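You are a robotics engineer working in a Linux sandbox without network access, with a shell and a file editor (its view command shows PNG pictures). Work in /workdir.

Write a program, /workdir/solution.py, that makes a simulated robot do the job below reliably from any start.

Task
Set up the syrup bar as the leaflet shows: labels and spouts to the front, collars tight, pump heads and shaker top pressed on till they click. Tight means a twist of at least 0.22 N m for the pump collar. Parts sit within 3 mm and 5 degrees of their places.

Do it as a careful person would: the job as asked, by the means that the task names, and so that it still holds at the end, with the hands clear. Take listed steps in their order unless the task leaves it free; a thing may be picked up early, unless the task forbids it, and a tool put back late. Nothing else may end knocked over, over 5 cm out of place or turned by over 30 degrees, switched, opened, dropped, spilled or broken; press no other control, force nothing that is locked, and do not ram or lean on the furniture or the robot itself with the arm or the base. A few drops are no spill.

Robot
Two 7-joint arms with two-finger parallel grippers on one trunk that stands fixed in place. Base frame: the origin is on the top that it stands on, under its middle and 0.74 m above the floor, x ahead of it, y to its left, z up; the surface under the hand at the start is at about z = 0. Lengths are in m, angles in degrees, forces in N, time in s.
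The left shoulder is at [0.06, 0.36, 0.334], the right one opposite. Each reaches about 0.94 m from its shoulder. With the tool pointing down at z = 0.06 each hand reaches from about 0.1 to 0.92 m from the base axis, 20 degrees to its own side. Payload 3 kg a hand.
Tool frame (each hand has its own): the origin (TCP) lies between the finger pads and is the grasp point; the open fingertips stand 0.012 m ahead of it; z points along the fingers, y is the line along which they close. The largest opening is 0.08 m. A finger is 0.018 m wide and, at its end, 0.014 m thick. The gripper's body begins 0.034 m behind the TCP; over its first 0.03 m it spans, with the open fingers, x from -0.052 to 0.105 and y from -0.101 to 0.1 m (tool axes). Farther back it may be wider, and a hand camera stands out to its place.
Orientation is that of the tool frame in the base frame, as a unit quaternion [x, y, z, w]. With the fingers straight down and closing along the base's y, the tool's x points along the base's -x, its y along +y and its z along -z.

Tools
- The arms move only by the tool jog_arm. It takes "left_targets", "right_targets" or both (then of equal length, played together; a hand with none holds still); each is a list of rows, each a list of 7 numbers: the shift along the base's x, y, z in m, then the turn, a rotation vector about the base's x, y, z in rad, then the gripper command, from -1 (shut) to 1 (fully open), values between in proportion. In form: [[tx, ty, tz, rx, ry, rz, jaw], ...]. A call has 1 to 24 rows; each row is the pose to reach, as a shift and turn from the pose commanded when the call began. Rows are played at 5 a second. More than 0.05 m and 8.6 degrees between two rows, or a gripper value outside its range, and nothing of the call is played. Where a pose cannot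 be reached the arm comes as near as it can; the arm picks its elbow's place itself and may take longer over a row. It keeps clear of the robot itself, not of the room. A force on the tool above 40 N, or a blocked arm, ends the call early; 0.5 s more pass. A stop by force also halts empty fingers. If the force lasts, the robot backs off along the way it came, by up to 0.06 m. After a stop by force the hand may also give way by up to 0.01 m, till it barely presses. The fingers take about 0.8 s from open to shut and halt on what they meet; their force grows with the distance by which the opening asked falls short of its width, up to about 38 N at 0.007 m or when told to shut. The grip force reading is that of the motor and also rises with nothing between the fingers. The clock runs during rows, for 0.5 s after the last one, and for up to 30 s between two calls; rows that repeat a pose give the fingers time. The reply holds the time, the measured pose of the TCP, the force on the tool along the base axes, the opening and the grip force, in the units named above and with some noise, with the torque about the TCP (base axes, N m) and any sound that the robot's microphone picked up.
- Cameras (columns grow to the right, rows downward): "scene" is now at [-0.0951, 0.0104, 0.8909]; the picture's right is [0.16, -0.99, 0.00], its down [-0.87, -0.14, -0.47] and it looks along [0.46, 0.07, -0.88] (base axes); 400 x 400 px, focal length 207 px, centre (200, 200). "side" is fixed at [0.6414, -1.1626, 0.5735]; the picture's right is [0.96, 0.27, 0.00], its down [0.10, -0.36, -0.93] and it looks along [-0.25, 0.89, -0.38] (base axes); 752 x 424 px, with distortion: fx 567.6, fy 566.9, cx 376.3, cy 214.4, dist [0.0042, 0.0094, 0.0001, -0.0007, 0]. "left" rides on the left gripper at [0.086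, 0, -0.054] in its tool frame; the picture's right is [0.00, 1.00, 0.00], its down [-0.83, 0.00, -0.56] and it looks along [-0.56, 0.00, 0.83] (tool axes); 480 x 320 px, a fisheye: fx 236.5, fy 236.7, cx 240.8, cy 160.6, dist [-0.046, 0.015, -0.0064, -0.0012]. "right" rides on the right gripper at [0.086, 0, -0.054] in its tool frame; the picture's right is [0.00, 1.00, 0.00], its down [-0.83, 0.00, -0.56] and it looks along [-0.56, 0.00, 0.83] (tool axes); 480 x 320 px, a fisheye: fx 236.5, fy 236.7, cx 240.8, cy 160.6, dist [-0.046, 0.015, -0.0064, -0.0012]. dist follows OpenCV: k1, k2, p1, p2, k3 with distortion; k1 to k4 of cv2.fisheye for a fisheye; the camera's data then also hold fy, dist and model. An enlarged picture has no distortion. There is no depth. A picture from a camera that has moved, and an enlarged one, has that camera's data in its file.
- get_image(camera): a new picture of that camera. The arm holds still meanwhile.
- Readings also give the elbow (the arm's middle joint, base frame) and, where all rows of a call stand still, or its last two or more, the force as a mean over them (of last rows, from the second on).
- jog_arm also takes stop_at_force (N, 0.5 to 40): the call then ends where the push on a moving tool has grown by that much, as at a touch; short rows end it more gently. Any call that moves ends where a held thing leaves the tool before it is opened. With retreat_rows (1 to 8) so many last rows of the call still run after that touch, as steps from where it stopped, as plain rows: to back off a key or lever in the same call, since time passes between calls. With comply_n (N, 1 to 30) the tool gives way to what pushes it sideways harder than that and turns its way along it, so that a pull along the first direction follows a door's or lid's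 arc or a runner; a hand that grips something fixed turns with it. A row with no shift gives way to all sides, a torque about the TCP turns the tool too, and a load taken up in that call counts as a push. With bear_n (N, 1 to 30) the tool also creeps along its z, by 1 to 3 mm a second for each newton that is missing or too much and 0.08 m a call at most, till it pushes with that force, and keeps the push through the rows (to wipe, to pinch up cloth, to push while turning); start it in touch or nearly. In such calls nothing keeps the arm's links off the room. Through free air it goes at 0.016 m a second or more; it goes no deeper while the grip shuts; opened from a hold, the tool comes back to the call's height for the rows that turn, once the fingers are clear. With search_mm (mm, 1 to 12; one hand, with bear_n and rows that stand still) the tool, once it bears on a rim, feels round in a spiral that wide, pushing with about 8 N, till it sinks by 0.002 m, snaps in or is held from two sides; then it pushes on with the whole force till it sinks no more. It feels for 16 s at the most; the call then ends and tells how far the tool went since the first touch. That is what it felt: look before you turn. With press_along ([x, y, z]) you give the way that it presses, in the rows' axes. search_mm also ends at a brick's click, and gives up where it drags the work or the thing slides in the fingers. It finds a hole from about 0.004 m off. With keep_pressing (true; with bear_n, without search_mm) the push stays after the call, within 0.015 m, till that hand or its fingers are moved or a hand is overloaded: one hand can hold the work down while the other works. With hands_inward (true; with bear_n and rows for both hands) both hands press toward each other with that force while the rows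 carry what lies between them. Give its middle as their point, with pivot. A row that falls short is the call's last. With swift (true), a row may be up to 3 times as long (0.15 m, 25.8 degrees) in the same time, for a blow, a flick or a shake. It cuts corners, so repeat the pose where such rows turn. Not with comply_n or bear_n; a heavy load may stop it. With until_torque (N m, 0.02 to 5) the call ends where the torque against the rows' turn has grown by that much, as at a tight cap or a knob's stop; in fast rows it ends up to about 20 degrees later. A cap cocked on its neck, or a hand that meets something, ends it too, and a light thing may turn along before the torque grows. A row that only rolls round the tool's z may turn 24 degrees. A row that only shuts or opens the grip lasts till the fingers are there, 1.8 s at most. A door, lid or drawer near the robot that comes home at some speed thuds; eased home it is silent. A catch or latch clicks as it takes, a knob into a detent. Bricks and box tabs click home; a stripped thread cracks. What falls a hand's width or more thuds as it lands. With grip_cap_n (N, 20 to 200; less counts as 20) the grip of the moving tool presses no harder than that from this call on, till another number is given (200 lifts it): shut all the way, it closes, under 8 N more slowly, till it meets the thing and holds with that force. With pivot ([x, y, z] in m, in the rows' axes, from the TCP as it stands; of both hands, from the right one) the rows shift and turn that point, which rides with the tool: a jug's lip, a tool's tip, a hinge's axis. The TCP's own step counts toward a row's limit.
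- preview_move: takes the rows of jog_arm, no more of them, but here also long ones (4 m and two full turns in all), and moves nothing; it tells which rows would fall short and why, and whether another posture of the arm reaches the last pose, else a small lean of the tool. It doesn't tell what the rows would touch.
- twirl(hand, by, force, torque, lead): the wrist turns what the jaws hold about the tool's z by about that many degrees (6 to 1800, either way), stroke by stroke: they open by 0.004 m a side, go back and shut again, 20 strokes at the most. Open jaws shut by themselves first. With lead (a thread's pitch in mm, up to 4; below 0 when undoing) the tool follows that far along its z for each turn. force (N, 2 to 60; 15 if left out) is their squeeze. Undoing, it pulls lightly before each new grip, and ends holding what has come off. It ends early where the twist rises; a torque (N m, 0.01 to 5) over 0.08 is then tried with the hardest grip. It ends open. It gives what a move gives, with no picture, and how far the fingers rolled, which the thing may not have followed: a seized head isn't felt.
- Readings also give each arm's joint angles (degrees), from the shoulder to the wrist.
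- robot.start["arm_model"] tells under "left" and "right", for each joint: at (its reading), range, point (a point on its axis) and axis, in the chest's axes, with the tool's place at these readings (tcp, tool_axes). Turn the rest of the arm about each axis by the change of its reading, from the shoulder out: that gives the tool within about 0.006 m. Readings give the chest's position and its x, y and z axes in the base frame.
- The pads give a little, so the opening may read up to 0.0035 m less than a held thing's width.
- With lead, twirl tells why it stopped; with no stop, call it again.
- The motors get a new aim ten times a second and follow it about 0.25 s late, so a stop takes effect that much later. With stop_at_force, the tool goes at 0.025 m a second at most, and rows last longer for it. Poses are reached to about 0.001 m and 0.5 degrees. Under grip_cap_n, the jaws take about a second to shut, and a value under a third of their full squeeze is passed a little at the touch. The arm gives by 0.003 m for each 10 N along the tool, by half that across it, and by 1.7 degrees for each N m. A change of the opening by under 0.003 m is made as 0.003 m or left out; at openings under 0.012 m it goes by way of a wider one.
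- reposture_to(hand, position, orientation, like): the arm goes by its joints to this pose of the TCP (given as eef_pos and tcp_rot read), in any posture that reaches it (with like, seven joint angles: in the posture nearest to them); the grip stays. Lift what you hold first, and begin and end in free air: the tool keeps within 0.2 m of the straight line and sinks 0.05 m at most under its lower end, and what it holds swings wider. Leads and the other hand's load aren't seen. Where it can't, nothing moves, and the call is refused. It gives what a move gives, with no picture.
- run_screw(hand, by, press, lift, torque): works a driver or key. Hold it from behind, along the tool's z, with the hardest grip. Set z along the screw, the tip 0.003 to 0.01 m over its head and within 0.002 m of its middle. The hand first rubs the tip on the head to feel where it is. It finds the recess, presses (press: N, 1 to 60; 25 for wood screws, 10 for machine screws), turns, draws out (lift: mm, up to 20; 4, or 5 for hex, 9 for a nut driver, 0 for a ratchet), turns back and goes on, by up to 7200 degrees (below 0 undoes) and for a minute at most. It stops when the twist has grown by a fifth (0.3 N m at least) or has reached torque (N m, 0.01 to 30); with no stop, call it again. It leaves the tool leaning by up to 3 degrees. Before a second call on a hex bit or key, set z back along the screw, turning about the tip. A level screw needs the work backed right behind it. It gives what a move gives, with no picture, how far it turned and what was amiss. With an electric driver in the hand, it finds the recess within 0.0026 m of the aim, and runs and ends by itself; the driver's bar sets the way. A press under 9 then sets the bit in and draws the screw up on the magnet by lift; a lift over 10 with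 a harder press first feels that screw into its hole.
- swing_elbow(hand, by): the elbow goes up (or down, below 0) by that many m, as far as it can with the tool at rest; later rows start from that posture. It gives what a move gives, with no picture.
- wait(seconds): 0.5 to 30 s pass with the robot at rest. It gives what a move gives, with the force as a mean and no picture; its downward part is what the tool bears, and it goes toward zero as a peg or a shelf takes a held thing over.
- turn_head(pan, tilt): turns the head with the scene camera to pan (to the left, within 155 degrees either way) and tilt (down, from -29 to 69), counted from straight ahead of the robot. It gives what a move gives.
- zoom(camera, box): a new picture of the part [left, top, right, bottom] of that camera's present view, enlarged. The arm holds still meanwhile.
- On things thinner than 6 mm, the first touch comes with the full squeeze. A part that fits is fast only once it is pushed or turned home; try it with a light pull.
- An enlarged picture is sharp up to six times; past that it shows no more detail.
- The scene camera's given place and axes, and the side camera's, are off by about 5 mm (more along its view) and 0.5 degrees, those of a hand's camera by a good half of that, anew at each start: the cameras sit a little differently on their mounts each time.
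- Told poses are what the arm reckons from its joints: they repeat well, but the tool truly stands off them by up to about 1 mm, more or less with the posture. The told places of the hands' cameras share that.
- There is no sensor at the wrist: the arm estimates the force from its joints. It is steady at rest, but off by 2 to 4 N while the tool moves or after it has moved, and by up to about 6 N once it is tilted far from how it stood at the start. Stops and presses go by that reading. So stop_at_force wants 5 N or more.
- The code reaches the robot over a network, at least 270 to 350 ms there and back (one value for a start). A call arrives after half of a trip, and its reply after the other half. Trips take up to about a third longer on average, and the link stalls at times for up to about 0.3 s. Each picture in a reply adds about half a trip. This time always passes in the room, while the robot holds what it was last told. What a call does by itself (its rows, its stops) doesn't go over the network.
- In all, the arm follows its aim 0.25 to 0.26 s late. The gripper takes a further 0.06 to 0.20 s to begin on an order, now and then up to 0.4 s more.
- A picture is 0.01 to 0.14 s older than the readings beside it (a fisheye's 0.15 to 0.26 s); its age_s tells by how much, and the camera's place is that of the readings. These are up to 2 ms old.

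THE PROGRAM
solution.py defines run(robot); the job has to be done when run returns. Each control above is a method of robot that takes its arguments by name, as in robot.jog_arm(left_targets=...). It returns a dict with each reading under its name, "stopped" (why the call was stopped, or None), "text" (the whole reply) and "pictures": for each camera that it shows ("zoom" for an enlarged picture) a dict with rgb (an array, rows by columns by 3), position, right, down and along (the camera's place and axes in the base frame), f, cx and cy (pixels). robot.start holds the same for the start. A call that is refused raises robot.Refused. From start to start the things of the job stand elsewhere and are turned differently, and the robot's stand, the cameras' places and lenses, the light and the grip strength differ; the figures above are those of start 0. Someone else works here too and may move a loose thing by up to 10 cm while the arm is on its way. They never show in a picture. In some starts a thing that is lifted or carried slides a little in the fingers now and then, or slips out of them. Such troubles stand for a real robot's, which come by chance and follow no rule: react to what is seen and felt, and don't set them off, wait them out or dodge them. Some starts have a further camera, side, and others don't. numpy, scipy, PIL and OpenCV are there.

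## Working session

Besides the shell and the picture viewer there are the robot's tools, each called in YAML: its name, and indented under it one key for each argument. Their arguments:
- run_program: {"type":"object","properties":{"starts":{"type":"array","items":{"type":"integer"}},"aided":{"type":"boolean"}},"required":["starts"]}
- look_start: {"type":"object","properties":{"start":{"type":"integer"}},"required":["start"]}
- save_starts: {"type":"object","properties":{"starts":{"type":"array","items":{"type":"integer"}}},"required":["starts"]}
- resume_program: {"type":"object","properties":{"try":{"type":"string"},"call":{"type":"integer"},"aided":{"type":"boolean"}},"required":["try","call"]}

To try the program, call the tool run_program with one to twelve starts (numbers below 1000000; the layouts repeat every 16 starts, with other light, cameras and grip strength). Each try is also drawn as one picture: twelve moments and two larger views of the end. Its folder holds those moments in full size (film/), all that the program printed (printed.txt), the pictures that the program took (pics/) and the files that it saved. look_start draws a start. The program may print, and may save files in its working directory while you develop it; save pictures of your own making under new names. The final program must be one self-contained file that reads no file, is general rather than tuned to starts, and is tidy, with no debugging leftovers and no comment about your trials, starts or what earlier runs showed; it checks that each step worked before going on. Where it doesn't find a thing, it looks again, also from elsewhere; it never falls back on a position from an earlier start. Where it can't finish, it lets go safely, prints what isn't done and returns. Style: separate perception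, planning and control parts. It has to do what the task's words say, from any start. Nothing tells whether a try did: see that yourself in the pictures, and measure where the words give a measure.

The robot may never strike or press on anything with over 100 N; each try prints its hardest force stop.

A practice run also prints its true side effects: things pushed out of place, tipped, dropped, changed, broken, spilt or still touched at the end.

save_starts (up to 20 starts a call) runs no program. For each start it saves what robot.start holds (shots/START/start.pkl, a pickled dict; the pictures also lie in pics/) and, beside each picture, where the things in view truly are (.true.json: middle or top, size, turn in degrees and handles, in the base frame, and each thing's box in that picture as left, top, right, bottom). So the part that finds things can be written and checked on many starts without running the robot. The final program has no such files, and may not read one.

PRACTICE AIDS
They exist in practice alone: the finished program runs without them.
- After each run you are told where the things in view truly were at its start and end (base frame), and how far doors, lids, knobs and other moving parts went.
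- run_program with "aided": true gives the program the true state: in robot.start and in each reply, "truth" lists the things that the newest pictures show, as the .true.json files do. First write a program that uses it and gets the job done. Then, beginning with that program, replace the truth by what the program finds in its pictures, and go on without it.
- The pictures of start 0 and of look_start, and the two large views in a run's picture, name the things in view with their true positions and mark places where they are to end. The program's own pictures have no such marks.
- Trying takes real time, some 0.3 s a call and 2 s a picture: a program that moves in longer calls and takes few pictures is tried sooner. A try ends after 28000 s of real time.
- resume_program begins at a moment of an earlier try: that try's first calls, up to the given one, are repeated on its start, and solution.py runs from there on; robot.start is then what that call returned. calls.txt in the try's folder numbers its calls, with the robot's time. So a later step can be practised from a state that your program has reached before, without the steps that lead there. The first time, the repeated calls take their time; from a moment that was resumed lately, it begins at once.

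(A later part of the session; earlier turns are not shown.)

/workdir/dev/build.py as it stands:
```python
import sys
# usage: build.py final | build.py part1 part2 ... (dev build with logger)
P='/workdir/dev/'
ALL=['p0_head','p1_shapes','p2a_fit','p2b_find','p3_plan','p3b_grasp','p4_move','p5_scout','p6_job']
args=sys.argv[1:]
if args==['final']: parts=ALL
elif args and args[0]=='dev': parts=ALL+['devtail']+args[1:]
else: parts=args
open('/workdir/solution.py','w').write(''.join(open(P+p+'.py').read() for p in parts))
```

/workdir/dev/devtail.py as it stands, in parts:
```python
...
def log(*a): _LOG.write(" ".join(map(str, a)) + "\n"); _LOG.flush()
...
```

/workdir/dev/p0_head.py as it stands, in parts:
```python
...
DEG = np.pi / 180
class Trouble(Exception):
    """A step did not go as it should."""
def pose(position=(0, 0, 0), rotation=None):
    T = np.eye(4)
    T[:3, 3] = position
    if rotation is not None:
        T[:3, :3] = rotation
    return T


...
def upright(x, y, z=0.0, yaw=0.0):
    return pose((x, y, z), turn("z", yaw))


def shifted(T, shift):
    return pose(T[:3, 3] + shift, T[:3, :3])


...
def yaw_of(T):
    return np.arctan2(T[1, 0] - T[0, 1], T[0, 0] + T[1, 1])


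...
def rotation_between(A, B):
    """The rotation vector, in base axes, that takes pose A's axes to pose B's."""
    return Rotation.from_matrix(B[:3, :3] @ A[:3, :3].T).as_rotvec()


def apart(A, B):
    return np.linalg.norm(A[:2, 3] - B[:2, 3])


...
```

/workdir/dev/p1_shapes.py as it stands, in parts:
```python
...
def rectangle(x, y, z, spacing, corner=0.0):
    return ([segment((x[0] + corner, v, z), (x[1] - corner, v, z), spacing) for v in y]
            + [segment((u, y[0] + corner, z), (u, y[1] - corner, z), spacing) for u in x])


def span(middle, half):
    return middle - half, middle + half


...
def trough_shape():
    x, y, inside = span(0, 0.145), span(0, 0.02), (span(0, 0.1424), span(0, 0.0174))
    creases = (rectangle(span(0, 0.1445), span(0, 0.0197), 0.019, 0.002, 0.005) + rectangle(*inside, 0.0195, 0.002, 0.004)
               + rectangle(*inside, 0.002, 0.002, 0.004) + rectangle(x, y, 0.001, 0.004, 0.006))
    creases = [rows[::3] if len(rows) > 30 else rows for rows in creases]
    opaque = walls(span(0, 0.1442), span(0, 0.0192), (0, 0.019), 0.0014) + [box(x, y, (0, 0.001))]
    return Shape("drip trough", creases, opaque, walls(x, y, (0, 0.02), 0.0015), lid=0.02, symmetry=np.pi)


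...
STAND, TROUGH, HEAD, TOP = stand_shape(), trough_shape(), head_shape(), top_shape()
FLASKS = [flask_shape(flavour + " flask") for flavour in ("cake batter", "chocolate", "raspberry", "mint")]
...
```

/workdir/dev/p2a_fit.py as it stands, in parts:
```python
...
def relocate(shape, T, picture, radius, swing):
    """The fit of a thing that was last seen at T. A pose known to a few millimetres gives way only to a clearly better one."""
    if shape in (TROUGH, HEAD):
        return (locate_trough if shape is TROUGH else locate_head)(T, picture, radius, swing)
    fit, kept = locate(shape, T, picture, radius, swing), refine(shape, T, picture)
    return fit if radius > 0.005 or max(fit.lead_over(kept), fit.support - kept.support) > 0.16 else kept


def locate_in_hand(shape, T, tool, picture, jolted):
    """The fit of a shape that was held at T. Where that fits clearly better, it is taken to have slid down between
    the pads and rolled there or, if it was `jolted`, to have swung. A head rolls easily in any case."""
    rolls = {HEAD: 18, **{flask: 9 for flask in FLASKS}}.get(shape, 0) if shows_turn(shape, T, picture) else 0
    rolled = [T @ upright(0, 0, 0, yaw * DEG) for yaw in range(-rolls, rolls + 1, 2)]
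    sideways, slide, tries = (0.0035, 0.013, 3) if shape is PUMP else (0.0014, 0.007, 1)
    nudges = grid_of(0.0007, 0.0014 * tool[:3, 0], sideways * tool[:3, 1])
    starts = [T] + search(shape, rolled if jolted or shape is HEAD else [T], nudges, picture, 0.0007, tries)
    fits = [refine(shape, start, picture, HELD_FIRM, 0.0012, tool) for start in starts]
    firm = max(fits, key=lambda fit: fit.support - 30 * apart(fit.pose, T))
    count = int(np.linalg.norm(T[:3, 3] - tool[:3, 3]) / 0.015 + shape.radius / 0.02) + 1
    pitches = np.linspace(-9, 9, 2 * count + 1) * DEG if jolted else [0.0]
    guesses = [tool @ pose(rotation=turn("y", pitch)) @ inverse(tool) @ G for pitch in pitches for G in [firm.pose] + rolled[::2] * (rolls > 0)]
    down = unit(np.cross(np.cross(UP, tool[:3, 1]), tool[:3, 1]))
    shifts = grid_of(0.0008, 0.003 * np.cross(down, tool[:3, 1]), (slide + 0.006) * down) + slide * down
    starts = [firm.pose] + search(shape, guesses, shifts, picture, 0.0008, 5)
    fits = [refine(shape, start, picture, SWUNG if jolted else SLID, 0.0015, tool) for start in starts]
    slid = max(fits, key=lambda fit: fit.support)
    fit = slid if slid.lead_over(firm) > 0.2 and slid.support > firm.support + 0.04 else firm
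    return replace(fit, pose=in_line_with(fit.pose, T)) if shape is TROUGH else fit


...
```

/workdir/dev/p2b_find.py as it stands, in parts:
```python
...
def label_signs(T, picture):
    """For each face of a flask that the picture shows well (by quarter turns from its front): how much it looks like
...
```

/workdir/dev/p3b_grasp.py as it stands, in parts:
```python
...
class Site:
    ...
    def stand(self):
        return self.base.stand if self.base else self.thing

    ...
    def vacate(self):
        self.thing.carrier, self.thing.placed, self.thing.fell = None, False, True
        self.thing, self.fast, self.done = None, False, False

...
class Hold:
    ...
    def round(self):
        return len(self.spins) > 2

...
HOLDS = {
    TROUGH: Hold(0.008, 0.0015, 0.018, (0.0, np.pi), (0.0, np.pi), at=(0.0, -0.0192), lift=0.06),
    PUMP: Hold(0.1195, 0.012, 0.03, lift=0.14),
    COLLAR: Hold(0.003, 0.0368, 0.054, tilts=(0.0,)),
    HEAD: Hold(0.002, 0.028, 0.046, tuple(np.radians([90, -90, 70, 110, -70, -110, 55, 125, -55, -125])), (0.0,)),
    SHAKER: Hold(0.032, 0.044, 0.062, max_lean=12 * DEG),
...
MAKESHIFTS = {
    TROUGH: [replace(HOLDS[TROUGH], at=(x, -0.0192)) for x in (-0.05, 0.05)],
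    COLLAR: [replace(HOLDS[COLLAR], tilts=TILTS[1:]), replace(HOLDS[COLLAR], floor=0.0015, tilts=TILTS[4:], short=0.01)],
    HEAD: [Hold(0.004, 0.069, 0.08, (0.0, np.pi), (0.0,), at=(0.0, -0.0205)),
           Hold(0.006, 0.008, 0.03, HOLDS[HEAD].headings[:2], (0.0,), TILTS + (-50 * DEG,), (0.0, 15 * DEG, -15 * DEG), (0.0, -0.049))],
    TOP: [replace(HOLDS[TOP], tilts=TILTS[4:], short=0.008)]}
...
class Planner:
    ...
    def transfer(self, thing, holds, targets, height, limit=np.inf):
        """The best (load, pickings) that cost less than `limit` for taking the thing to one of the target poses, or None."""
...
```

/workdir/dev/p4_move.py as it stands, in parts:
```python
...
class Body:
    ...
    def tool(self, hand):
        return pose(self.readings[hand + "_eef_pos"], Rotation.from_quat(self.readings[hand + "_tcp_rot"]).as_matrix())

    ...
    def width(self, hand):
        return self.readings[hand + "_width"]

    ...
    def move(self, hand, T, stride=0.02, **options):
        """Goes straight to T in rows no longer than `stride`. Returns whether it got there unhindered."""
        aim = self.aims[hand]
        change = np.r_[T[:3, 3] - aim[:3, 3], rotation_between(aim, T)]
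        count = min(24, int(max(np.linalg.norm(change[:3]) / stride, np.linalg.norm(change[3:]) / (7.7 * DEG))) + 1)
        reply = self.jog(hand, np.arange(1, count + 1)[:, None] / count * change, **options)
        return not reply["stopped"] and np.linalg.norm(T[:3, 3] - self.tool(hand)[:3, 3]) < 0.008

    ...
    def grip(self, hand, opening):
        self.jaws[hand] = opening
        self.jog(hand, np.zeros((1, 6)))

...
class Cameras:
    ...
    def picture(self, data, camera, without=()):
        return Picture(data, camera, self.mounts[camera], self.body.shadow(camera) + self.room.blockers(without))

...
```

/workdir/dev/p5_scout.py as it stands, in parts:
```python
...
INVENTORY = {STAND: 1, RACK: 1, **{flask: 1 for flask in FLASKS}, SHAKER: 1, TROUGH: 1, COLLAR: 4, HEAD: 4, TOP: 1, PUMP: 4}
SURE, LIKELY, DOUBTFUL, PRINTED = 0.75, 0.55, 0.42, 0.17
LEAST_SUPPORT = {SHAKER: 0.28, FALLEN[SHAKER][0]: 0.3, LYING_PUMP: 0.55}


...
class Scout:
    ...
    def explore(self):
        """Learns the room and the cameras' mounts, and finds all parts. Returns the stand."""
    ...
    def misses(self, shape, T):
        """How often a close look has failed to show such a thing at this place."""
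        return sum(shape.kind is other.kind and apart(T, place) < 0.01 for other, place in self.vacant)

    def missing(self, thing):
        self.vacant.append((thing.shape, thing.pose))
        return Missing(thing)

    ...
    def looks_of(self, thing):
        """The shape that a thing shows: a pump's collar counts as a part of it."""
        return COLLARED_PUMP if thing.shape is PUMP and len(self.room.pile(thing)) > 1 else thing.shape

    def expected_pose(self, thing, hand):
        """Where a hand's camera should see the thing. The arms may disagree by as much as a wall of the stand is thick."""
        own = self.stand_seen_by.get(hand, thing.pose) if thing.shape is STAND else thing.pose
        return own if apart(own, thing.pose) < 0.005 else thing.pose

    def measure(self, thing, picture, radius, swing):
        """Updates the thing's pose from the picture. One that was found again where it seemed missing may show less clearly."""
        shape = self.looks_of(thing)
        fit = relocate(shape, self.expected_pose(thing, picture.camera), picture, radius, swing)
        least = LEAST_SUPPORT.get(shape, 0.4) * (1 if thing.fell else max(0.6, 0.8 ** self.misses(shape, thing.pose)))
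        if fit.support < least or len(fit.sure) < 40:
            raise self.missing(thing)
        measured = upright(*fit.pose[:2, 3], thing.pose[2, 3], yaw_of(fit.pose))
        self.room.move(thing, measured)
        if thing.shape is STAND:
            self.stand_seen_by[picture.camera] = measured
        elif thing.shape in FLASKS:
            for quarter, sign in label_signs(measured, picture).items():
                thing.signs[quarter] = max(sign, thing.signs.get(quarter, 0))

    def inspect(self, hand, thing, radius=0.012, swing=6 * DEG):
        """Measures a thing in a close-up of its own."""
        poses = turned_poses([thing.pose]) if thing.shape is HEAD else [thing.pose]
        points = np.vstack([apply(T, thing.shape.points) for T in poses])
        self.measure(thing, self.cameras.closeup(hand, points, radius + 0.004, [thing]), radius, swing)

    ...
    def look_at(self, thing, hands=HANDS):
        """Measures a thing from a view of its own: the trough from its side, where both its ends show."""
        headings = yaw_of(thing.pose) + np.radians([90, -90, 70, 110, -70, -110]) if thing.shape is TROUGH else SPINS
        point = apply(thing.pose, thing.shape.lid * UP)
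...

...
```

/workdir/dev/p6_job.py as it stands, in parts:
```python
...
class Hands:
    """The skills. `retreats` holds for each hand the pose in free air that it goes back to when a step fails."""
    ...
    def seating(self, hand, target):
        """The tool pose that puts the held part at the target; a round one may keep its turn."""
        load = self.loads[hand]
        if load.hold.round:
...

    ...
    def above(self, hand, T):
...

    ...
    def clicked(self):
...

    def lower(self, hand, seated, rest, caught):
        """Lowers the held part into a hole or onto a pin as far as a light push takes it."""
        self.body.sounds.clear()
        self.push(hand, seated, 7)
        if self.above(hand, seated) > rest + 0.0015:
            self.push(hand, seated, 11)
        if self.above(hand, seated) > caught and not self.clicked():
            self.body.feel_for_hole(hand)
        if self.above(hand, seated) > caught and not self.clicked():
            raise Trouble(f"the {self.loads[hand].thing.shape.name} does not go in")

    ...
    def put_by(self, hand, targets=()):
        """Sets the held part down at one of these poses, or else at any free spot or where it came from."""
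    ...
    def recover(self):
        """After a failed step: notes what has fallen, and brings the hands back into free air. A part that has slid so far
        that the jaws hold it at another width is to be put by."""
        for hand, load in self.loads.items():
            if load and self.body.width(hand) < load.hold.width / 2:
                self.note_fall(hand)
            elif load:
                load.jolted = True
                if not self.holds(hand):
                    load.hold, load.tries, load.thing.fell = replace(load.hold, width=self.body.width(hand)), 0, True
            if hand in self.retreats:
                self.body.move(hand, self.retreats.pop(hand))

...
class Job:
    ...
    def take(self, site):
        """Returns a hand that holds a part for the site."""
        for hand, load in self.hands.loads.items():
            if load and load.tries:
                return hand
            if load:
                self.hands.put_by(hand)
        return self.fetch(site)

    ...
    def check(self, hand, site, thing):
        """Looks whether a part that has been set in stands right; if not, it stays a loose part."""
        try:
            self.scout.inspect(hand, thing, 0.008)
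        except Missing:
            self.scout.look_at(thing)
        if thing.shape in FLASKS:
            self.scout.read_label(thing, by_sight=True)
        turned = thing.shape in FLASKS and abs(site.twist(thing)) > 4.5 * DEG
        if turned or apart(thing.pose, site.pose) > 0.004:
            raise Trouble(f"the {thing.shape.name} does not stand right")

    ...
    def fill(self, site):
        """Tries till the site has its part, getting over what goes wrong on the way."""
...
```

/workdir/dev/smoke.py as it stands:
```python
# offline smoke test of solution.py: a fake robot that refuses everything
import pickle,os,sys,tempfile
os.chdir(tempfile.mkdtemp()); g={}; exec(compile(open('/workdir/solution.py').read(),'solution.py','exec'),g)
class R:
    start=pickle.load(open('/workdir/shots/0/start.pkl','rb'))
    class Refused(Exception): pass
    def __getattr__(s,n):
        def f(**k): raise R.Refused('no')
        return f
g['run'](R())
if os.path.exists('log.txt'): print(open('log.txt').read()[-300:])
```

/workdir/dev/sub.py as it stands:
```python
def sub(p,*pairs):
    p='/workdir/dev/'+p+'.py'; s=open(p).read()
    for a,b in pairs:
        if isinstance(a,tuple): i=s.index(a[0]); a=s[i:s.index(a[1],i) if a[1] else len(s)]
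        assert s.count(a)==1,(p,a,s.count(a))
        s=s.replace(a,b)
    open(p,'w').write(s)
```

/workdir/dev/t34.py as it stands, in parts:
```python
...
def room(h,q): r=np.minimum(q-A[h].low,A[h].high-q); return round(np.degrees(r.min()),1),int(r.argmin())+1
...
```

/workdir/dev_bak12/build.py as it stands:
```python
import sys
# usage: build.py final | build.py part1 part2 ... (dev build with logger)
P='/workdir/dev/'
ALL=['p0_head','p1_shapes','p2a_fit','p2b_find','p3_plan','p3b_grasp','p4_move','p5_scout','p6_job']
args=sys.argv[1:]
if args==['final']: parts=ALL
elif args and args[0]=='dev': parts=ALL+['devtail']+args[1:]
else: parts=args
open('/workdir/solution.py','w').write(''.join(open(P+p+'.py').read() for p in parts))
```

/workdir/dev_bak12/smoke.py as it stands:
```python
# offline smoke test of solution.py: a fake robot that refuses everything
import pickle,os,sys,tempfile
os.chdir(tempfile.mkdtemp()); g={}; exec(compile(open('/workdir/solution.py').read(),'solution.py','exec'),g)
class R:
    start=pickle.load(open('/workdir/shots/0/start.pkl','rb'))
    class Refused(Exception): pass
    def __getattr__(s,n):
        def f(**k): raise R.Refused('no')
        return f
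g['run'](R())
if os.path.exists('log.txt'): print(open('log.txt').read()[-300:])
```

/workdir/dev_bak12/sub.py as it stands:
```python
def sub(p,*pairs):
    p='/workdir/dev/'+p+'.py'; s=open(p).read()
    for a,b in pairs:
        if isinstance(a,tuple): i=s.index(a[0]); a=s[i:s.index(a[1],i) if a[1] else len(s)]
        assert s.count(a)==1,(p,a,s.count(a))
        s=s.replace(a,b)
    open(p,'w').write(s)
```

```bash
cd /workdir; export OMP_NUM_THREADS=1 OPENBLAS_NUM_THREADS=1; cat > /tmp/e1.py <<'EOF'
exec(open('/workdir/dev/sub.py').read())
sub('p1_shapes',
("""span(0, 0.0197), 0.019, 0.002, 0.005) + rectangle(*inside, 0.0195, 0.002, 0.004)
               + rectangle(*inside, 0.002, 0.002, 0.004)""","""span(0, 0.0197), 0.02, 0.002, 0.005) + rectangle(*inside, 0.02, 0.002, 0.004)
               + rectangle(*inside, 0.003, 0.002, 0.004)"""))
sub('p2a_fit',
("""    count = int(np.linalg.norm(T[:3, 3] - tool[:3, 3]) / 0.015 + shape.radius / 0.02) + 1
    pitches = np.linspace(-9, 9, 2 * count + 1) * DEG if jolted else [0.0]
""","""    swing = 14 if shape is TROUGH else 9
    count = int(swing * (np.linalg.norm(T[:3, 3] - tool[:3, 3]) / 0.135 + shape.radius / 0.18)) + 1
    pitches = np.linspace(-swing, swing, 2 * count + 1) * DEG if jolted else [0.0]
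"""))
sub('p5_scout',
(("    def expected_pose","    def inspect(self"),'''    def expected_pose(self, thing, hand):
        """Where a hand's camera should see the thing. The arms may disagree by as much as a wall of the stand is thick."""
        own = self.stand_seen_by.get(hand, thing.pose) if thing.shape is STAND else thing.pose
        return own if apart(own, thing.pose) < 0.005 else thing.pose

    def measure(self, thing, picture, radius, swing):
        """Updates the thing's pose from the picture. One that was found again where it seemed missing may show less clearly.
        A glimpse of the stand corrects its pose by a little at most, and only a full view is remembered."""
        shape, expected = self.looks_of(thing), self.expected_pose(thing, picture.camera)
        fit = relocate(shape, expected, picture, radius, swing)
        least = LEAST_SUPPORT.get(shape, 0.4) * (1 if thing.fell else max(0.6, 0.8 ** self.misses(shape, thing.pose)))
        if fit.support < least or len(fit.sure) < 40:
            raise self.missing(thing)
        measured = upright(*fit.pose[:2, 3], thing.pose[2, 3], yaw_of(fit.pose))
        if shape is STAND and fit.sure.sum() > FULL_VIEW:
            self.stand_seen_by[picture.camera] = measured
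        elif shape is STAND and fit.sure.sum() < GLIMPSE and apart(measured, expected) > 0.0015:
            measured = expected
        self.room.move(thing, measured)
        if shape in FLASKS:
            for quarter, sign in label_signs(measured, picture).items():
                thing.signs[quarter] = max(sign, thing.signs.get(quarter, 0))

'''),
("""SURE, LIKELY, DOUBTFUL, PRINTED = 0.75, 0.55, 0.42, 0.17
""","""SURE, LIKELY, DOUBTFUL, PRINTED = 0.75, 0.55, 0.42, 0.17
GLIMPSE, FULL_VIEW = 180, 250
"""))
sub('p6_job',
("""        if self.above(hand, seated) > caught and not self.clicked():
            raise Trouble(f"the {self.loads[hand].thing.shape.name} does not go in")
""","""        askew = np.linalg.norm(rotation_between(seated, self.body.tool(hand))[:2]) > 3 * DEG
        if (askew or self.above(hand, seated) > caught) and not self.clicked():
            raise Trouble(f"the {self.loads[hand].thing.shape.name} does not go in")
"""),
("""        for hand, load in self.loads.items():
            if load and self.body.width(hand) < load.hold.width / 2:
""","""        for hand, load in self.loads.items():
            if load:
                self.body.grip(hand, 0.0)
            if load and self.body.width(hand) < load.hold.width / 2:
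"""),
("""        \"\"\"Returns a hand that holds a part for the site.\"\"\"
        for hand, load in self.hands.loads.items():
            if load and load.tries:
                return hand
            if load:
                self.hands.put_by(hand)
""","""        \"\"\"Returns a hand that holds a part for the site. One that has had its tries is put by, and the stand is measured anew.\"\"\"
        for hand, load in self.hands.loads.items():
            if load and load.tries:
                return hand
            if load:
                self.hands.put_by(hand)
                if site.base.shape is STAND:
                    self.scout.look_at(site.stand, [hand])
"""))
EOF
python3 /tmp/e1.py; python3 dev/build.py dev; grep -n "def rotation_between" -A4 dev/p0_head.py; W=170 dev/ctx 042_start216 'held thing left' 6 14;  W=170 dev/ctx 042_start208 'does not stand right' 14 16
```

```text
81:def rotation_between(A, B):
82-    """The rotation vector, in base axes, that takes pose A's axes to pose B's."""
83-    return Rotation.from_matrix(B[:3, :3] @ A[:3, :3].T).as_rotvec()
84-
85-
 #465 measure pump head 0.67 210 moved [-0.4 -0.5 -0. ] 0.0 ERR [ 0.6 -0.7 -0.5] yaw 0.2 tilt 0.0/0
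#466 jog r d=[0. 0. 0.] j=-1.00 n=1 p [0.1814 0.0674 0.014] F [-0.4 1.0 1.2] w 0.0272 33.2 
#467 jog r d=[ 0. 0. 40.] j=-1.00 n=3 p [0.1813 0.0674 0.0541] F [0.4 -0.1 -1.3] w 0.0272 32.7 
#468 rep r p [0.2738 0.1565 0.2467] F [1.1 0.4 -0.5] w 0.0272 33.6 dq 1 
 #469 TRUTH new place pump head [0.147 0.219 0.012] -92.0 1
#469 rep r p [0.3792 0.1217 0.2526] F [-1.4 0.0 0.1] w 0.0 25.9 dq 29 stopped: the held thing left the tool; the commanded pose is now the measured one
!! head of the mint flask: the arm stopped on its way: stopped: the held thing left the tool; the commanded pose is now the measured one
 #470 TRUTH new place pump head [0.146 0.23 0.011] -98.0 0
#470 rep r p [0.338 0.0499 0.2141] F [0.1 0.4 -0.1] w 0.0 25.4 dq 3 
#472 rep r p [0.2194 0.1076 0.2042] F [2.0 -0.3 0.1] w 0.0 25.5 dq 6 
 #473 found pump head [167. 227. 0.] ERR [ 0.4 -0.3 -0.5] yaw 0.4 tilt 0.0/0
#474 rep r p [0.1776 0.1911 0.1481] F [1.2 0.3 0.5] w 0.0 25.6 dq 0 
 #475 measure pump head 0.76 221 moved [-0. -0. -0.1] 0.0 ERR [ 0.9 -0.4 -0.6] yaw 0.2 tilt 0.0/0
#476 rep r p [0.1846 0.2248 0.0838] F [1.3 0.6 0.2] w 0.0 25.6 dq 0 
#477 jog r d=[0. 0. 0.] j=0.15 n=1 p [0.1845 0.2247 0.0836] F [1.2 0.6 0.3] w 0.0458 0.1 
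 #478 measure pump head 0.81 220 moved [-0.4 -0.8 -0.1] -0.4 ERR [ 0.5 -1.1 -0.6] yaw -0.1 tilt 0.0/0
#181 jog {F8} r d=[ 0. 0. -25.] j=-1.00 n=2 p [0.4571 -0.0388 0.1783] F [-0.1 0.6 -5.4] w 0.0277 31.1 
 #182 in hand 0.7 208 [-0.1 -0.4 -0.3] [0.1 0. 0.3] ERR [-0.4 0.2 0.8] yaw -0.5 tilt 0.3/0 | before ERR [-0.6 -0.2 0.5] yaw -0.2 tilt 0.2/0
 #182 measure stand 0.64 463 moved [-0.2 0. 0. ] 0.0 ERR [0.5 0.8 0. ] yaw -0.4 tilt 0.0/0
#183 jog r d=[-0.4 -0.3 -0.3] j=-1.00 n=1 p [0.4572 -0.0388 0.1785] F [-0.1 0.7 -5.4] w 0.0277 31.2 
#184 jog {F8} r d=[ 0. 0. -2.] j=-1.00 n=1 p [0.457 -0.0391 0.1757] F [-0.5 0.9 -5.3] w 0.0277 31.5 
#185 jog {F7} r d=[ 0. 0. -37.9] j=-1.00 n=19 p [0.4567 -0.0388 0.1461] F [-0.6 -0.4 -3.9] w 0.0277 30.5 stopped in row 18: FORCE
#186 jog r d=[0. 0. 0.] j=0.25 n=1 p [0.4568 -0.0388 0.1462] F [-0.3 -0.3 -1.3] w 0.0498 0.0 
#187 jog r d=[15.6 -9.3 67.6] j=0.25 n=4 p [0.4721 -0.0485 0.2131] F [0.5 0.0 -2.7] w 0.0498 0.1 
 #188 measure mint flask 0.59 193 moved [-0.2 0.7 0.1] 1.2 ERR [-0.8 1.3 -0.4] yaw 0.6 tilt 0.0/0
#189 rep r p [0.4017 -0.0963 0.2167] F [0.1 0.2 -0.7] w 0.0498 0.1 dq 1 
 #190 measure mint flask 0.49 186 moved [1.6 1.2 0.2] -0.8 ERR [ 0.9 2.5 -0.3] yaw -0.2 tilt 0.0/0
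!! mint flask: the mint flask does not stand right
#191 rep r p [0.4589 -0.0368 0.2136] F [-0.9 -0.1 -0.9] w 0.0498 0.1 dq 4 
#192 jog r d=[0. 0. 0.] j=0.25 n=1 p [0.4588 -0.0371 0.2138] F [-0.9 0.0 -0.8] w 0.0498 0.1 
 #193 measure mint flask 0.61 200 moved [-1.1 -0.6 0.1] -0.6 ERR [-0.4 1.8 -0.4] yaw -0.8 tilt 0.1/0
#194 jog r d=[ -1.1 -0.6 -20. ] r0.6 j=0.25 n=2 p [0.4578 -0.0379 0.1939] F [0.1 0.8 -0.1] w 0.0498 0.0 
#195 jog {F10} r d=[ 0. 0. -50.] j=0.25 n=3 p [0.4577 -0.0383 0.1445] F [-0.1 0.1 -0.7] w 0.0498 0.0 
 #196 measure mint flask 0.6 199 moved [-0.4 0.4 0.3] -0.1 ERR [-0.7 2.3 -0.2] yaw -0.9 tilt 0.0/0
#197 jog r d=[-0.3 0.3 -0.3] j=0.25 n=1 p [0.4576 -0.038 0.144] F [-0.1 0.8 -0.9] w 0.0498 0.0 
#198 jog r d=[0. 0. 0.] j=-1.00 n=1 p [0.4575 -0.0381 0.1444] F [-0.9 0.2 0.2] w 0.028 31.0 
#199 jog r d=[ 0. 0. 60.] j=-1.00 n=5 p [0.4569 -0.0384 0.2043] F [-1.1 0.3 -6.3] w 0.028 30.9 
#200 rep r p [0.457 -0.0383 0.3345] F [0.1 1.4 -5.6] w 0.028 30.6 dq 0 
#201 rep r p [0.4574 -0.0399 0.3319] F [1.6 -0.2 -4.3] w 0.028 31.2 dq 6 
#202 rep r p [0.4571 -0.0399 0.2024] F [-1.8 -1.1 -5.3] w 0.028 30.9 dq 7 
 #203 in hand 0.71 195 [ 1.4 0. -0.1] [ 0.2 0. -0.5] ERR [0.1 1. 1. ] yaw -0.1 tilt 0.2/0 | before ERR [1.5 0.3 0.9] yaw -0.6 tilt 0.2/0
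```

```bash
cd /workdir; export OMP_NUM_THREADS=1 OPENBLAS_NUM_THREADS=1; cat > /tmp/e1.py <<'EOF'
exec(open('/workdir/dev/sub.py').read())
sub('p6_job',
("""        askew = np.linalg.norm(rotation_between(seated, self.body.tool(hand))[:2]) > 3 * DEG
        if (askew or self.above(hand, seated) > caught) and not self.clicked():
            raise Trouble(f"the {self.loads[hand].thing.shape.name} does not go in")
""","""        shape, lean = self.loads[hand].thing.shape, np.linalg.norm(rotation_between(seated, self.body.tool(hand))[:2])
        if self.above(hand, seated) > caught and not self.clicked() or shape is TROUGH and lean > 3 * DEG:
            raise Trouble(f"the {shape.name} does not go in")
"""),
("""as far as a light push takes it.\"\"\"""","""as far as a light push takes it. A trough that stays with
        one side on the rim of its bed makes the hand lean.\"\"\""""),
("apart(thing.pose, site.pose) > 0.004","apart(thing.pose, site.pose) > 0.005"))
EOF
python3 /tmp/e1.py; cat dev/build.py; ls dev/x*.py; cat dev/x15.py
cat > dev/x16.py <<'EOF'
def experiment(robot):
    job = Job(robot); job.explore()
    site = job.sites[0]; seating = Hands.seating
    k = int(abs(robot.start['left_eef_pos'][0]) * 1e4) % 4
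    offsets = [(0, 0.0045), (0.001, 0.0035), (0.004, 0.001), (0, 0.006), (0, -0.004), (-0.003, 0.003), (0.0, 0.003), (0.006, 0)]
    state = dict(off=None)
    def bad(self, hand, target):
        if state['off'] is not None and target[2, 3] > 0.01:
            target = shifted(target, site.stand.pose[:3, :3] @ np.r_[state['off'], 0])
        return seating(self, hand, target)
    Hands.seating = bad
    lower = Hands.lower
    def logged(self, hand, seated, *a):
        try: lower(self, hand, seated, *a)
        finally:
            log('   LOWERED', state['off'], 'above', round(self.above(hand, seated) * 1000, 1), 'turn', np.degrees(rotation_between(seated, self.body.tool(hand))).round(1), [(t['centre'], t['yaw'], t['tilt']) for t in SPY.truth if 'trough' in t['name']])
            state['off'] = None
    Hands.lower = logged
    for off in offsets[2 * k:] + offsets[:2 * k]:
        state['off'] = off; log('OFFSET', off)
        job.fill(site)
        thing = site.thing; site.vacate(); thing.fell = False
        plan = job.planner.transfer(thing, [HOLDS[TROUGH]] + MAKESHIFTS[TROUGH], site.targets, site.looks[0])
        if not plan: break
EOF
python3 dev/build.py dev; python3 dev/smoke.py | tail -2;  python3 dev/build.py dev x16
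```

```text
import sys
# usage: build.py final | build.py part1 part2 ... (dev build with logger)
P='/workdir/dev/'
ALL=['p0_head','p1_shapes','p2a_fit','p2b_find','p3_plan','p3b_grasp','p4_move','p5_scout','p6_job']
args=sys.argv[1:]
if args==['final']: parts=ALL
elif args and args[0]=='dev': parts=ALL+['devtail']+args[1:]
else: parts=args
open('/workdir/solution.py','w').write(''.join(open(P+p+'.py').read() for p in parts))
dev/x1.py
dev/x10.py
dev/x11.py
dev/x12.py
dev/x13.py
dev/x14.py
dev/x15.py
dev/x2.py
dev/x3.py
dev/x_data.py
dev/x_survey.py

def experiment(robot):
    job = restore(robot, '/workdir/runs/039_start189/cp_458.pkl')
    for site in [s for s in job.sites if not s.done and s.shape is HEAD]:
        job.fill(site)
REAL 0 cpu 1 MB 97
```

run_program:
  starts: [215,212,213]
  aided: true

```text
start 215: the program ran to its end; ended at 849 s after 448 calls; force stops 1, the hardest at 40 N; side effects: none; picture: runs/043_start215/film.png
truly, at the start (base frame, m): syrup stand middle [0.389, 0.16, 0.022], turned -90.0 degrees; drip trough middle [0.179, 0.23, 0.01], turned -89.0 degrees; cake batter syrup flask middle [0.506, 0.184, 0.068], turned -155.0 degrees; pump middle [0.43, -0.134, 0.084], turned -58.0 degrees; chocolate syrup flask middle [0.274, 0.189, 0.068], turned -130.0 degrees; pump middle [0.457, -0.179, 0.084], turned -58.0 degrees; raspberry syrup flask middle [0.331, 0.42, 0.068], turned -6.0 degrees; pump middle [0.485, -0.223, 0.084], turned -58.0 degrees; mint syrup flask middle [0.193, 0.654, 0.068], turned -87.0 degrees; pump middle [0.512, -0.267, 0.084], turned -58.0 degrees; sprinkle shaker middle [0.367, 0.597, 0.034], turned -129.0 degrees; pump collar middle [0.233, -0.081, 0.009], turned -65.0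 degrees; pump head middle [0.336, -0.086, 0.011], turned 5.0 degrees; pump collar middle [0.152, -0.124, 0.009], turned -118.0 degrees; pump head middle [0.322, -0.19, 0.011], turned -19.0 degrees; pump collar middle [0.196, -0.207, 0.009], turned -69.0 degrees
truly, at the end (base frame, m): syrup stand middle [0.389, 0.158, 0.022], turned -90.0 degrees; drip trough middle [0.355, 0.197, 0.026], turned -90.0 degrees; cake batter syrup flask middle [0.506, 0.184, 0.068], turned -155.0 degrees; pump middle [0.43, -0.134, 0.084], turned -58.0 degrees; chocolate syrup flask middle [0.378, -0.312, 0.068], turned -176.0 degrees; pump middle [0.457, -0.179, 0.084], turned -58.0 degrees; raspberry syrup flask middle [0.331, 0.42, 0.068], turned -6.0 degrees; pump middle [0.485, -0.223, 0.084], turned -58.0 degrees; mint syrup flask middle [0.193, 0.654, 0.068], turned -87.0 degrees; pump middle [0.512, -0.267, 0.084], turned -58.0 degrees; sprinkle shaker middle [0.367, 0.597, 0.034], turned -129.0 degrees; pump collar middle [0.233, -0.081, 0.009], turned -65.0 degrees; pump head middle [0.336, -0.086, 0.011], turned 5.0 degrees; pump collar middle [0.152, -0.124, 0.009], turned -118.0 degrees; pump head middle [0.322, -0.19, 0.011], turned -19.0 degrees; pump collar middle [0.196, -0.207, 0.009], turned -69.0 degrees

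start 212: the program ran to its end; ended at 670 s after 365 calls; force stops 0; side effects: none; picture: runs/043_start212/film.png
truly, at the start (base frame, m): syrup stand middle [0.435, -0.06, 0.022], turned -92.0 degrees; drip trough middle [0.296, -0.017, 0.01], turned -93.0 degrees; cake batter syrup flask middle [0.456, 0.334, 0.068], turned 88.0 degrees; pump middle [0.469, -0.329, 0.084], turned -96.0 degrees; chocolate syrup flask middle [0.494, 0.224, 0.068], turned -153.0 degrees; pump middle [0.463, -0.381, 0.084], turned -96.0 degrees; raspberry syrup flask middle [0.5, 0.438, 0.068], turned -49.0 degrees; pump middle [0.458, -0.433, 0.084], turned -96.0 degrees; mint syrup flask middle [0.343, 0.293, 0.068], turned 107.0 degrees; pump middle [0.453, -0.484, 0.084], turned -96.0 degrees; sprinkle shaker middle [0.327, 0.408, 0.034], turned -61.0 degrees; pump collar middle [0.185, -0.288, 0.009], turned -116.0 degrees; pump head middle [0.351, -0.298, 0.011], turned 111.0 degrees; pump collar middle [0.248, -0.316, 0.009], turned -99.0 degrees; pump head middle [0.355, -0.383, 0.011], turned 33.0 degrees; pump collar middle [0.206, -0.429, 0.009], turned -69.0 degrees
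truly, at the end (base frame, m): syrup stand middle [0.433, -0.06, 0.022], turned -91.0 degrees; drip trough middle [0.401, -0.021, 0.026], turned -91.0 degrees; cake batter syrup flask middle [0.456, 0.334, 0.068], turned 88.0 degrees; pump middle [0.469, -0.329, 0.084], turned -96.0 degrees; chocolate syrup flask middle [0.494, 0.224, 0.068], turned -153.0 degrees; pump middle [0.463, -0.381, 0.084], turned -96.0 degrees; raspberry syrup flask middle [0.5, 0.438, 0.068], turned -49.0 degrees; pump middle [0.458, -0.433, 0.084], turned -96.0 degrees; mint syrup flask middle [0.343, 0.293, 0.068], turned 107.0 degrees; pump middle [0.453, -0.484, 0.084], turned -96.0 degrees; sprinkle shaker middle [0.327, 0.408, 0.034], turned -61.0 degrees; pump collar middle [0.185, -0.288, 0.009], turned -116.0 degrees; pump head middle [0.351, -0.298, 0.011], turned 111.0 degrees; pump collar middle [0.248, -0.316, 0.009], turned -99.0 degrees; pump head middle [0.355, -0.383, 0.011], turned 33.0 degrees; pump collar middle [0.206, -0.429, 0.009], turned -69.0 degrees

start 213: the program ran to its end; ended at 2130 s after 1063 calls; force stops 0; side effects: none; picture: runs/043_start213/film.png
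truly, at the start (base frame, m): syrup stand middle [0.38, -0.05, 0.022], turned -89.0 degrees; drip trough middle [0.508, 0.028, 0.01], turned -99.0 degrees; cake batter syrup flask middle [0.436, 0.245, 0.068], turned -175.0 degrees; pump middle [0.482, -0.354, 0.084], turned -105.0 degrees; chocolate syrup flask middle [0.506, 0.471, 0.068], turned 173.0 degrees; pump middle [0.469, -0.404, 0.084], turned -105.0 degrees; raspberry syrup flask middle [0.498, 0.348, 0.068], turned -135.0 degrees; pump middle [0.455, -0.455, 0.084], turned -105.0 degrees; mint syrup flask middle [0.208, 0.011, 0.068], turned 123.0 degrees; pump middle [0.442, -0.505, 0.084], turned -105.0 degrees; sprinkle shaker middle [0.229, 0.412, 0.034], turned -48.0 degrees; pump collar middle [0.168, -0.248, 0.009], turned 109.0 degrees; pump head middle [0.328, -0.306, 0.011], turned -11.0 degrees; pump collar middle [0.227, -0.219, 0.009], turned -91.0 degrees; pump head middle [0.349, -0.4, 0.011], turned -20.0 degrees; pump collar middle [0.232, -0.449, 0.009], turned -94.0 degrees
truly, at the end (base frame, m): syrup stand middle [0.379, -0.05, 0.022], turned -89.0 degrees; drip trough middle [0.345, -0.013, 0.026], turned -90.0 degrees; cake batter syrup flask middle [0.436, 0.245, 0.068], turned -175.0 degrees; pump middle [0.482, -0.354, 0.084], turned -105.0 degrees; chocolate syrup flask middle [0.506, 0.471, 0.068], turned 173.0 degrees; pump middle [0.469, -0.404, 0.084], turned -105.0 degrees; raspberry syrup flask middle [0.498, 0.348, 0.068], turned -135.0 degrees; pump middle [0.455, -0.455, 0.084], turned -105.0 degrees; mint syrup flask middle [0.208, 0.011, 0.068], turned 123.0 degrees; pump middle [0.442, -0.505, 0.084], turned -105.0 degrees; sprinkle shaker middle [0.229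, 0.412, 0.034], turned -48.0 degrees; pump collar middle [0.168, -0.248, 0.009], turned 109.0 degrees; pump head middle [0.328, -0.306, 0.011], turned -11.0 degrees; pump collar middle [0.227, -0.219, 0.009], turned -91.0 degrees; pump head middle [0.349, -0.4, 0.011], turned -20.0 degrees; pump collar middle [0.232, -0.449, 0.009], turned -94.0 degrees
```

```bash
cd /workdir; ls; ls runs | tail -20; grep -E 'OFFSET|LOWERED|!!|Traceback|Error' runs/043_start*/log.txt | cut -c1-220 | head -80
```

```text
__pycache__
dev
dev_bak1
dev_bak10
dev_bak11
dev_bak12
dev_bak2
dev_bak3
dev_bak4
dev_bak5
dev_bak6
dev_bak7
dev_bak8
dev_bak9
pics
runs
shots
solution.py
start0
v
041_start187
041_start190
041_start191
041_start195
041_start197
041_start198
041_start205
042_start208
042_start209
042_start210
042_start211
042_start212
042_start213
042_start214
042_start215
042_start216
042_start217
043_start212
043_start213
043_start215
runs/043_start212/log.txt:OFFSET (0, 0.0045)
runs/043_start212/log.txt:   LOWERED (0, 0.0045) above 0.5 turn [-0.9  0.2  0.1] [([0.402, -0.022, 0.026], -92.0, 0)]
runs/043_start212/log.txt:OFFSET (0.001, 0.0035)
runs/043_start212/log.txt:   LOWERED (0.001, 0.0035) above 0.0 turn [ 0.7 -0.1  0.3] [([0.403, -0.022, 0.026], -91.0, 0)]
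runs/043_start212/log.txt:OFFSET (0.004, 0.001)
runs/043_start212/log.txt:   LOWERED (0.004, 0.001) above 0.1 turn [ 0.  -0.5 -0.2] [([0.401, -0.02, 0.026], -92.0, 0)]
runs/043_start212/log.txt:OFFSET (0, 0.006)
runs/043_start212/log.txt:   LOWERED (0, 0.006) above -0.0 turn [ 0.1  0.1 -0.3] [([0.402, -0.022, 0.026], -92.0, 0)]
runs/043_start212/log.txt:OFFSET (0, -0.004)
runs/043_start212/log.txt:   LOWERED (0, -0.004) above 0.2 turn [ 0.8 -0.5  0. ] [([0.4, -0.022, 0.026], -92.0, 0)]
runs/043_start212/log.txt:OFFSET (-0.003, 0.003)
runs/043_start212/log.txt:   LOWERED (-0.003, 0.003) above 0.5 turn [-0.1 -0.   0.8] [([0.4, -0.021, 0.026], -92.0, 0)]
runs/043_start212/log.txt:OFFSET (0.0, 0.003)
runs/043_start212/log.txt:   LOWERED (0.0, 0.003) above 0.0 turn [-1.   0.2  0. ] [([0.402, -0.02, 0.026], -92.0, 0)]
runs/043_start212/log.txt:OFFSET (0.006, 0)
runs/043_start212/log.txt:   LOWERED (0.006, 0) above 0.6 turn [2.9 0.  1. ] [([0.402, -0.021, 0.027], -91.0, 1)]
runs/043_start213/log.txt:OFFSET (0.0, 0.003)
runs/043_start213/log.txt:   LOWERED (0.0, 0.003) above 0.4 turn [-0.   1.5  0.3] [([0.347, -0.012, 0.026], -89.0, 0)]
runs/043_start213/log.txt:OFFSET (0.006, 0)
runs/043_start213/log.txt:   LOWERED (0.006, 0) above 0.2 turn [-1.2 -0.6  0.1] [([0.345, -0.011, 0.026], -89.0, 0)]
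runs/043_start213/log.txt:OFFSET (0, 0.0045)
runs/043_start213/log.txt:   LOWERED (0, 0.0045) above -1.2 turn [ 0.1 -2.5 -0.3] [([0.346, -0.012, 0.027], -89.0, 2)]
runs/043_start213/log.txt:OFFSET (0.001, 0.0035)
runs/043_start213/log.txt:   LOWERED (0.001, 0.0035) above -0.8 turn [ 0.7  0.1 -0.1] [([0.346, -0.012, 0.026], -89.0, 0)]
runs/043_start213/log.txt:OFFSET (0.004, 0.001)
runs/043_start213/log.txt:   LOWERED (0.004, 0.001) above -0.3 turn [ 2.2 -1.3 -0.1] [([0.344, -0.012, 0.026], -89.0, 1)]
runs/043_start213/log.txt:OFFSET (0, 0.006)
runs/043_start213/log.txt:!! drip trough: the hand did not get through
runs/043_start213/log.txt:!! drip trough: a drip trough is not to be found
runs/043_start213/log.txt:!! drip trough: a drip trough is not to be found
runs/043_start213/log.txt:!! drip trough: a drip trough is not to be found
runs/043_start213/log.txt:!! drip trough: a drip trough is not to be found
runs/043_start213/log.txt:!! drip trough: a drip trough is not to be found
runs/043_start213/log.txt:!! drip trough: a drip trough is not to be found
runs/043_start213/log.txt:!! drip trough: a drip trough is not to be found
runs/043_start213/log.txt:!! drip trough: a drip trough is not to be found
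runs/043_start213/log.txt:!! drip trough: a drip trough is not to be found
runs/043_start213/log.txt:Traceback (most recent call last):
runs/043_start213/log.txt:!! n _logged_fill
runs/043_start215/log.txt:OFFSET (0, 0.0045)
runs/043_start215/log.txt:   LOWERED (0, 0.0045) above 0.5 turn [-0.2 -0.1 -0.1] [([0.179, 0.23, 0.01], -89.0, 0)]
runs/043_start215/log.txt:   LOWERED None above 1.9 turn [-0.5 -1.  -0.2] [([0.354, 0.197, 0.026], -90.0, 1)]
runs/043_start215/log.txt:OFFSET (0.001, 0.0035)
runs/043_start215/log.txt:   LOWERED (0.001, 0.0035) above -0.4 turn [ 0.8 -1.8  0.1] [([0.356, 0.195, 0.027], -90.0, 1)]
runs/043_start215/log.txt:OFFSET (0.004, 0.001)
runs/043_start215/log.txt:   LOWERED (0.004, 0.001) above 0.9 turn [0.3 0.3 0.3] [([0.357, 0.195, 0.026], -90.0, 0)]
runs/043_start215/log.txt:OFFSET (0, 0.006)
runs/043_start215/log.txt:   LOWERED (0, 0.006) above 2.1 turn [ 0.5 -5.6  1.3] [([0.36, 0.196, 0.03], -89.0, 7)]
runs/043_start215/log.txt:!! drip trough: the drip trough does not go in
runs/043_start215/log.txt:   LOWERED None above 0.7 turn [-1.   0.1  0.6] [([0.357, 0.197, 0.026], -90.0, 0)]
runs/043_start215/log.txt:OFFSET (0, -0.004)
runs/043_start215/log.txt:   LOWERED (0, -0.004) above 0.2 turn [-0.9 -0.3  0.3] [([0.355, 0.196, 0.026], -90.0, 0)]
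runs/043_start215/log.txt:OFFSET (-0.003, 0.003)
runs/043_start215/log.txt:   LOWERED (-0.003, 0.003) above 3.3 turn [ 0.8 -0.9  0.4] [([0.354, 0.199, 0.029], -90.0, 1)]
runs/043_start215/log.txt:!! drip trough: the drip trough does not go in
runs/043_start215/log.txt:   LOWERED None above 0.2 turn [-1.8 -0.3  0.1] [([0.356, 0.195, 0.026], -90.0, 0)]
runs/043_start215/log.txt:OFFSET (0.0, 0.003)
runs/043_start215/log.txt:   LOWERED (0.0, 0.003) above 5.1 turn [ 0.9 -1.9  0.9] [([0.361, 0.194, 0.032], -90.0, 2)]
runs/043_start215/log.txt:!! drip trough: the drip trough does not go in
runs/043_start215/log.txt:   LOWERED None above 1.7 turn [-0.2 -0.3  0.3] [([0.356, 0.197, 0.027], -90.0, 0)]
runs/043_start215/log.txt:OFFSET (0.006, 0)
runs/043_start215/log.txt:   LOWERED (0.006, 0) above 0.2 turn [ 1.5 -0.1  0.7] [([0.355, 0.197, 0.026], -90.0, 0)]
```

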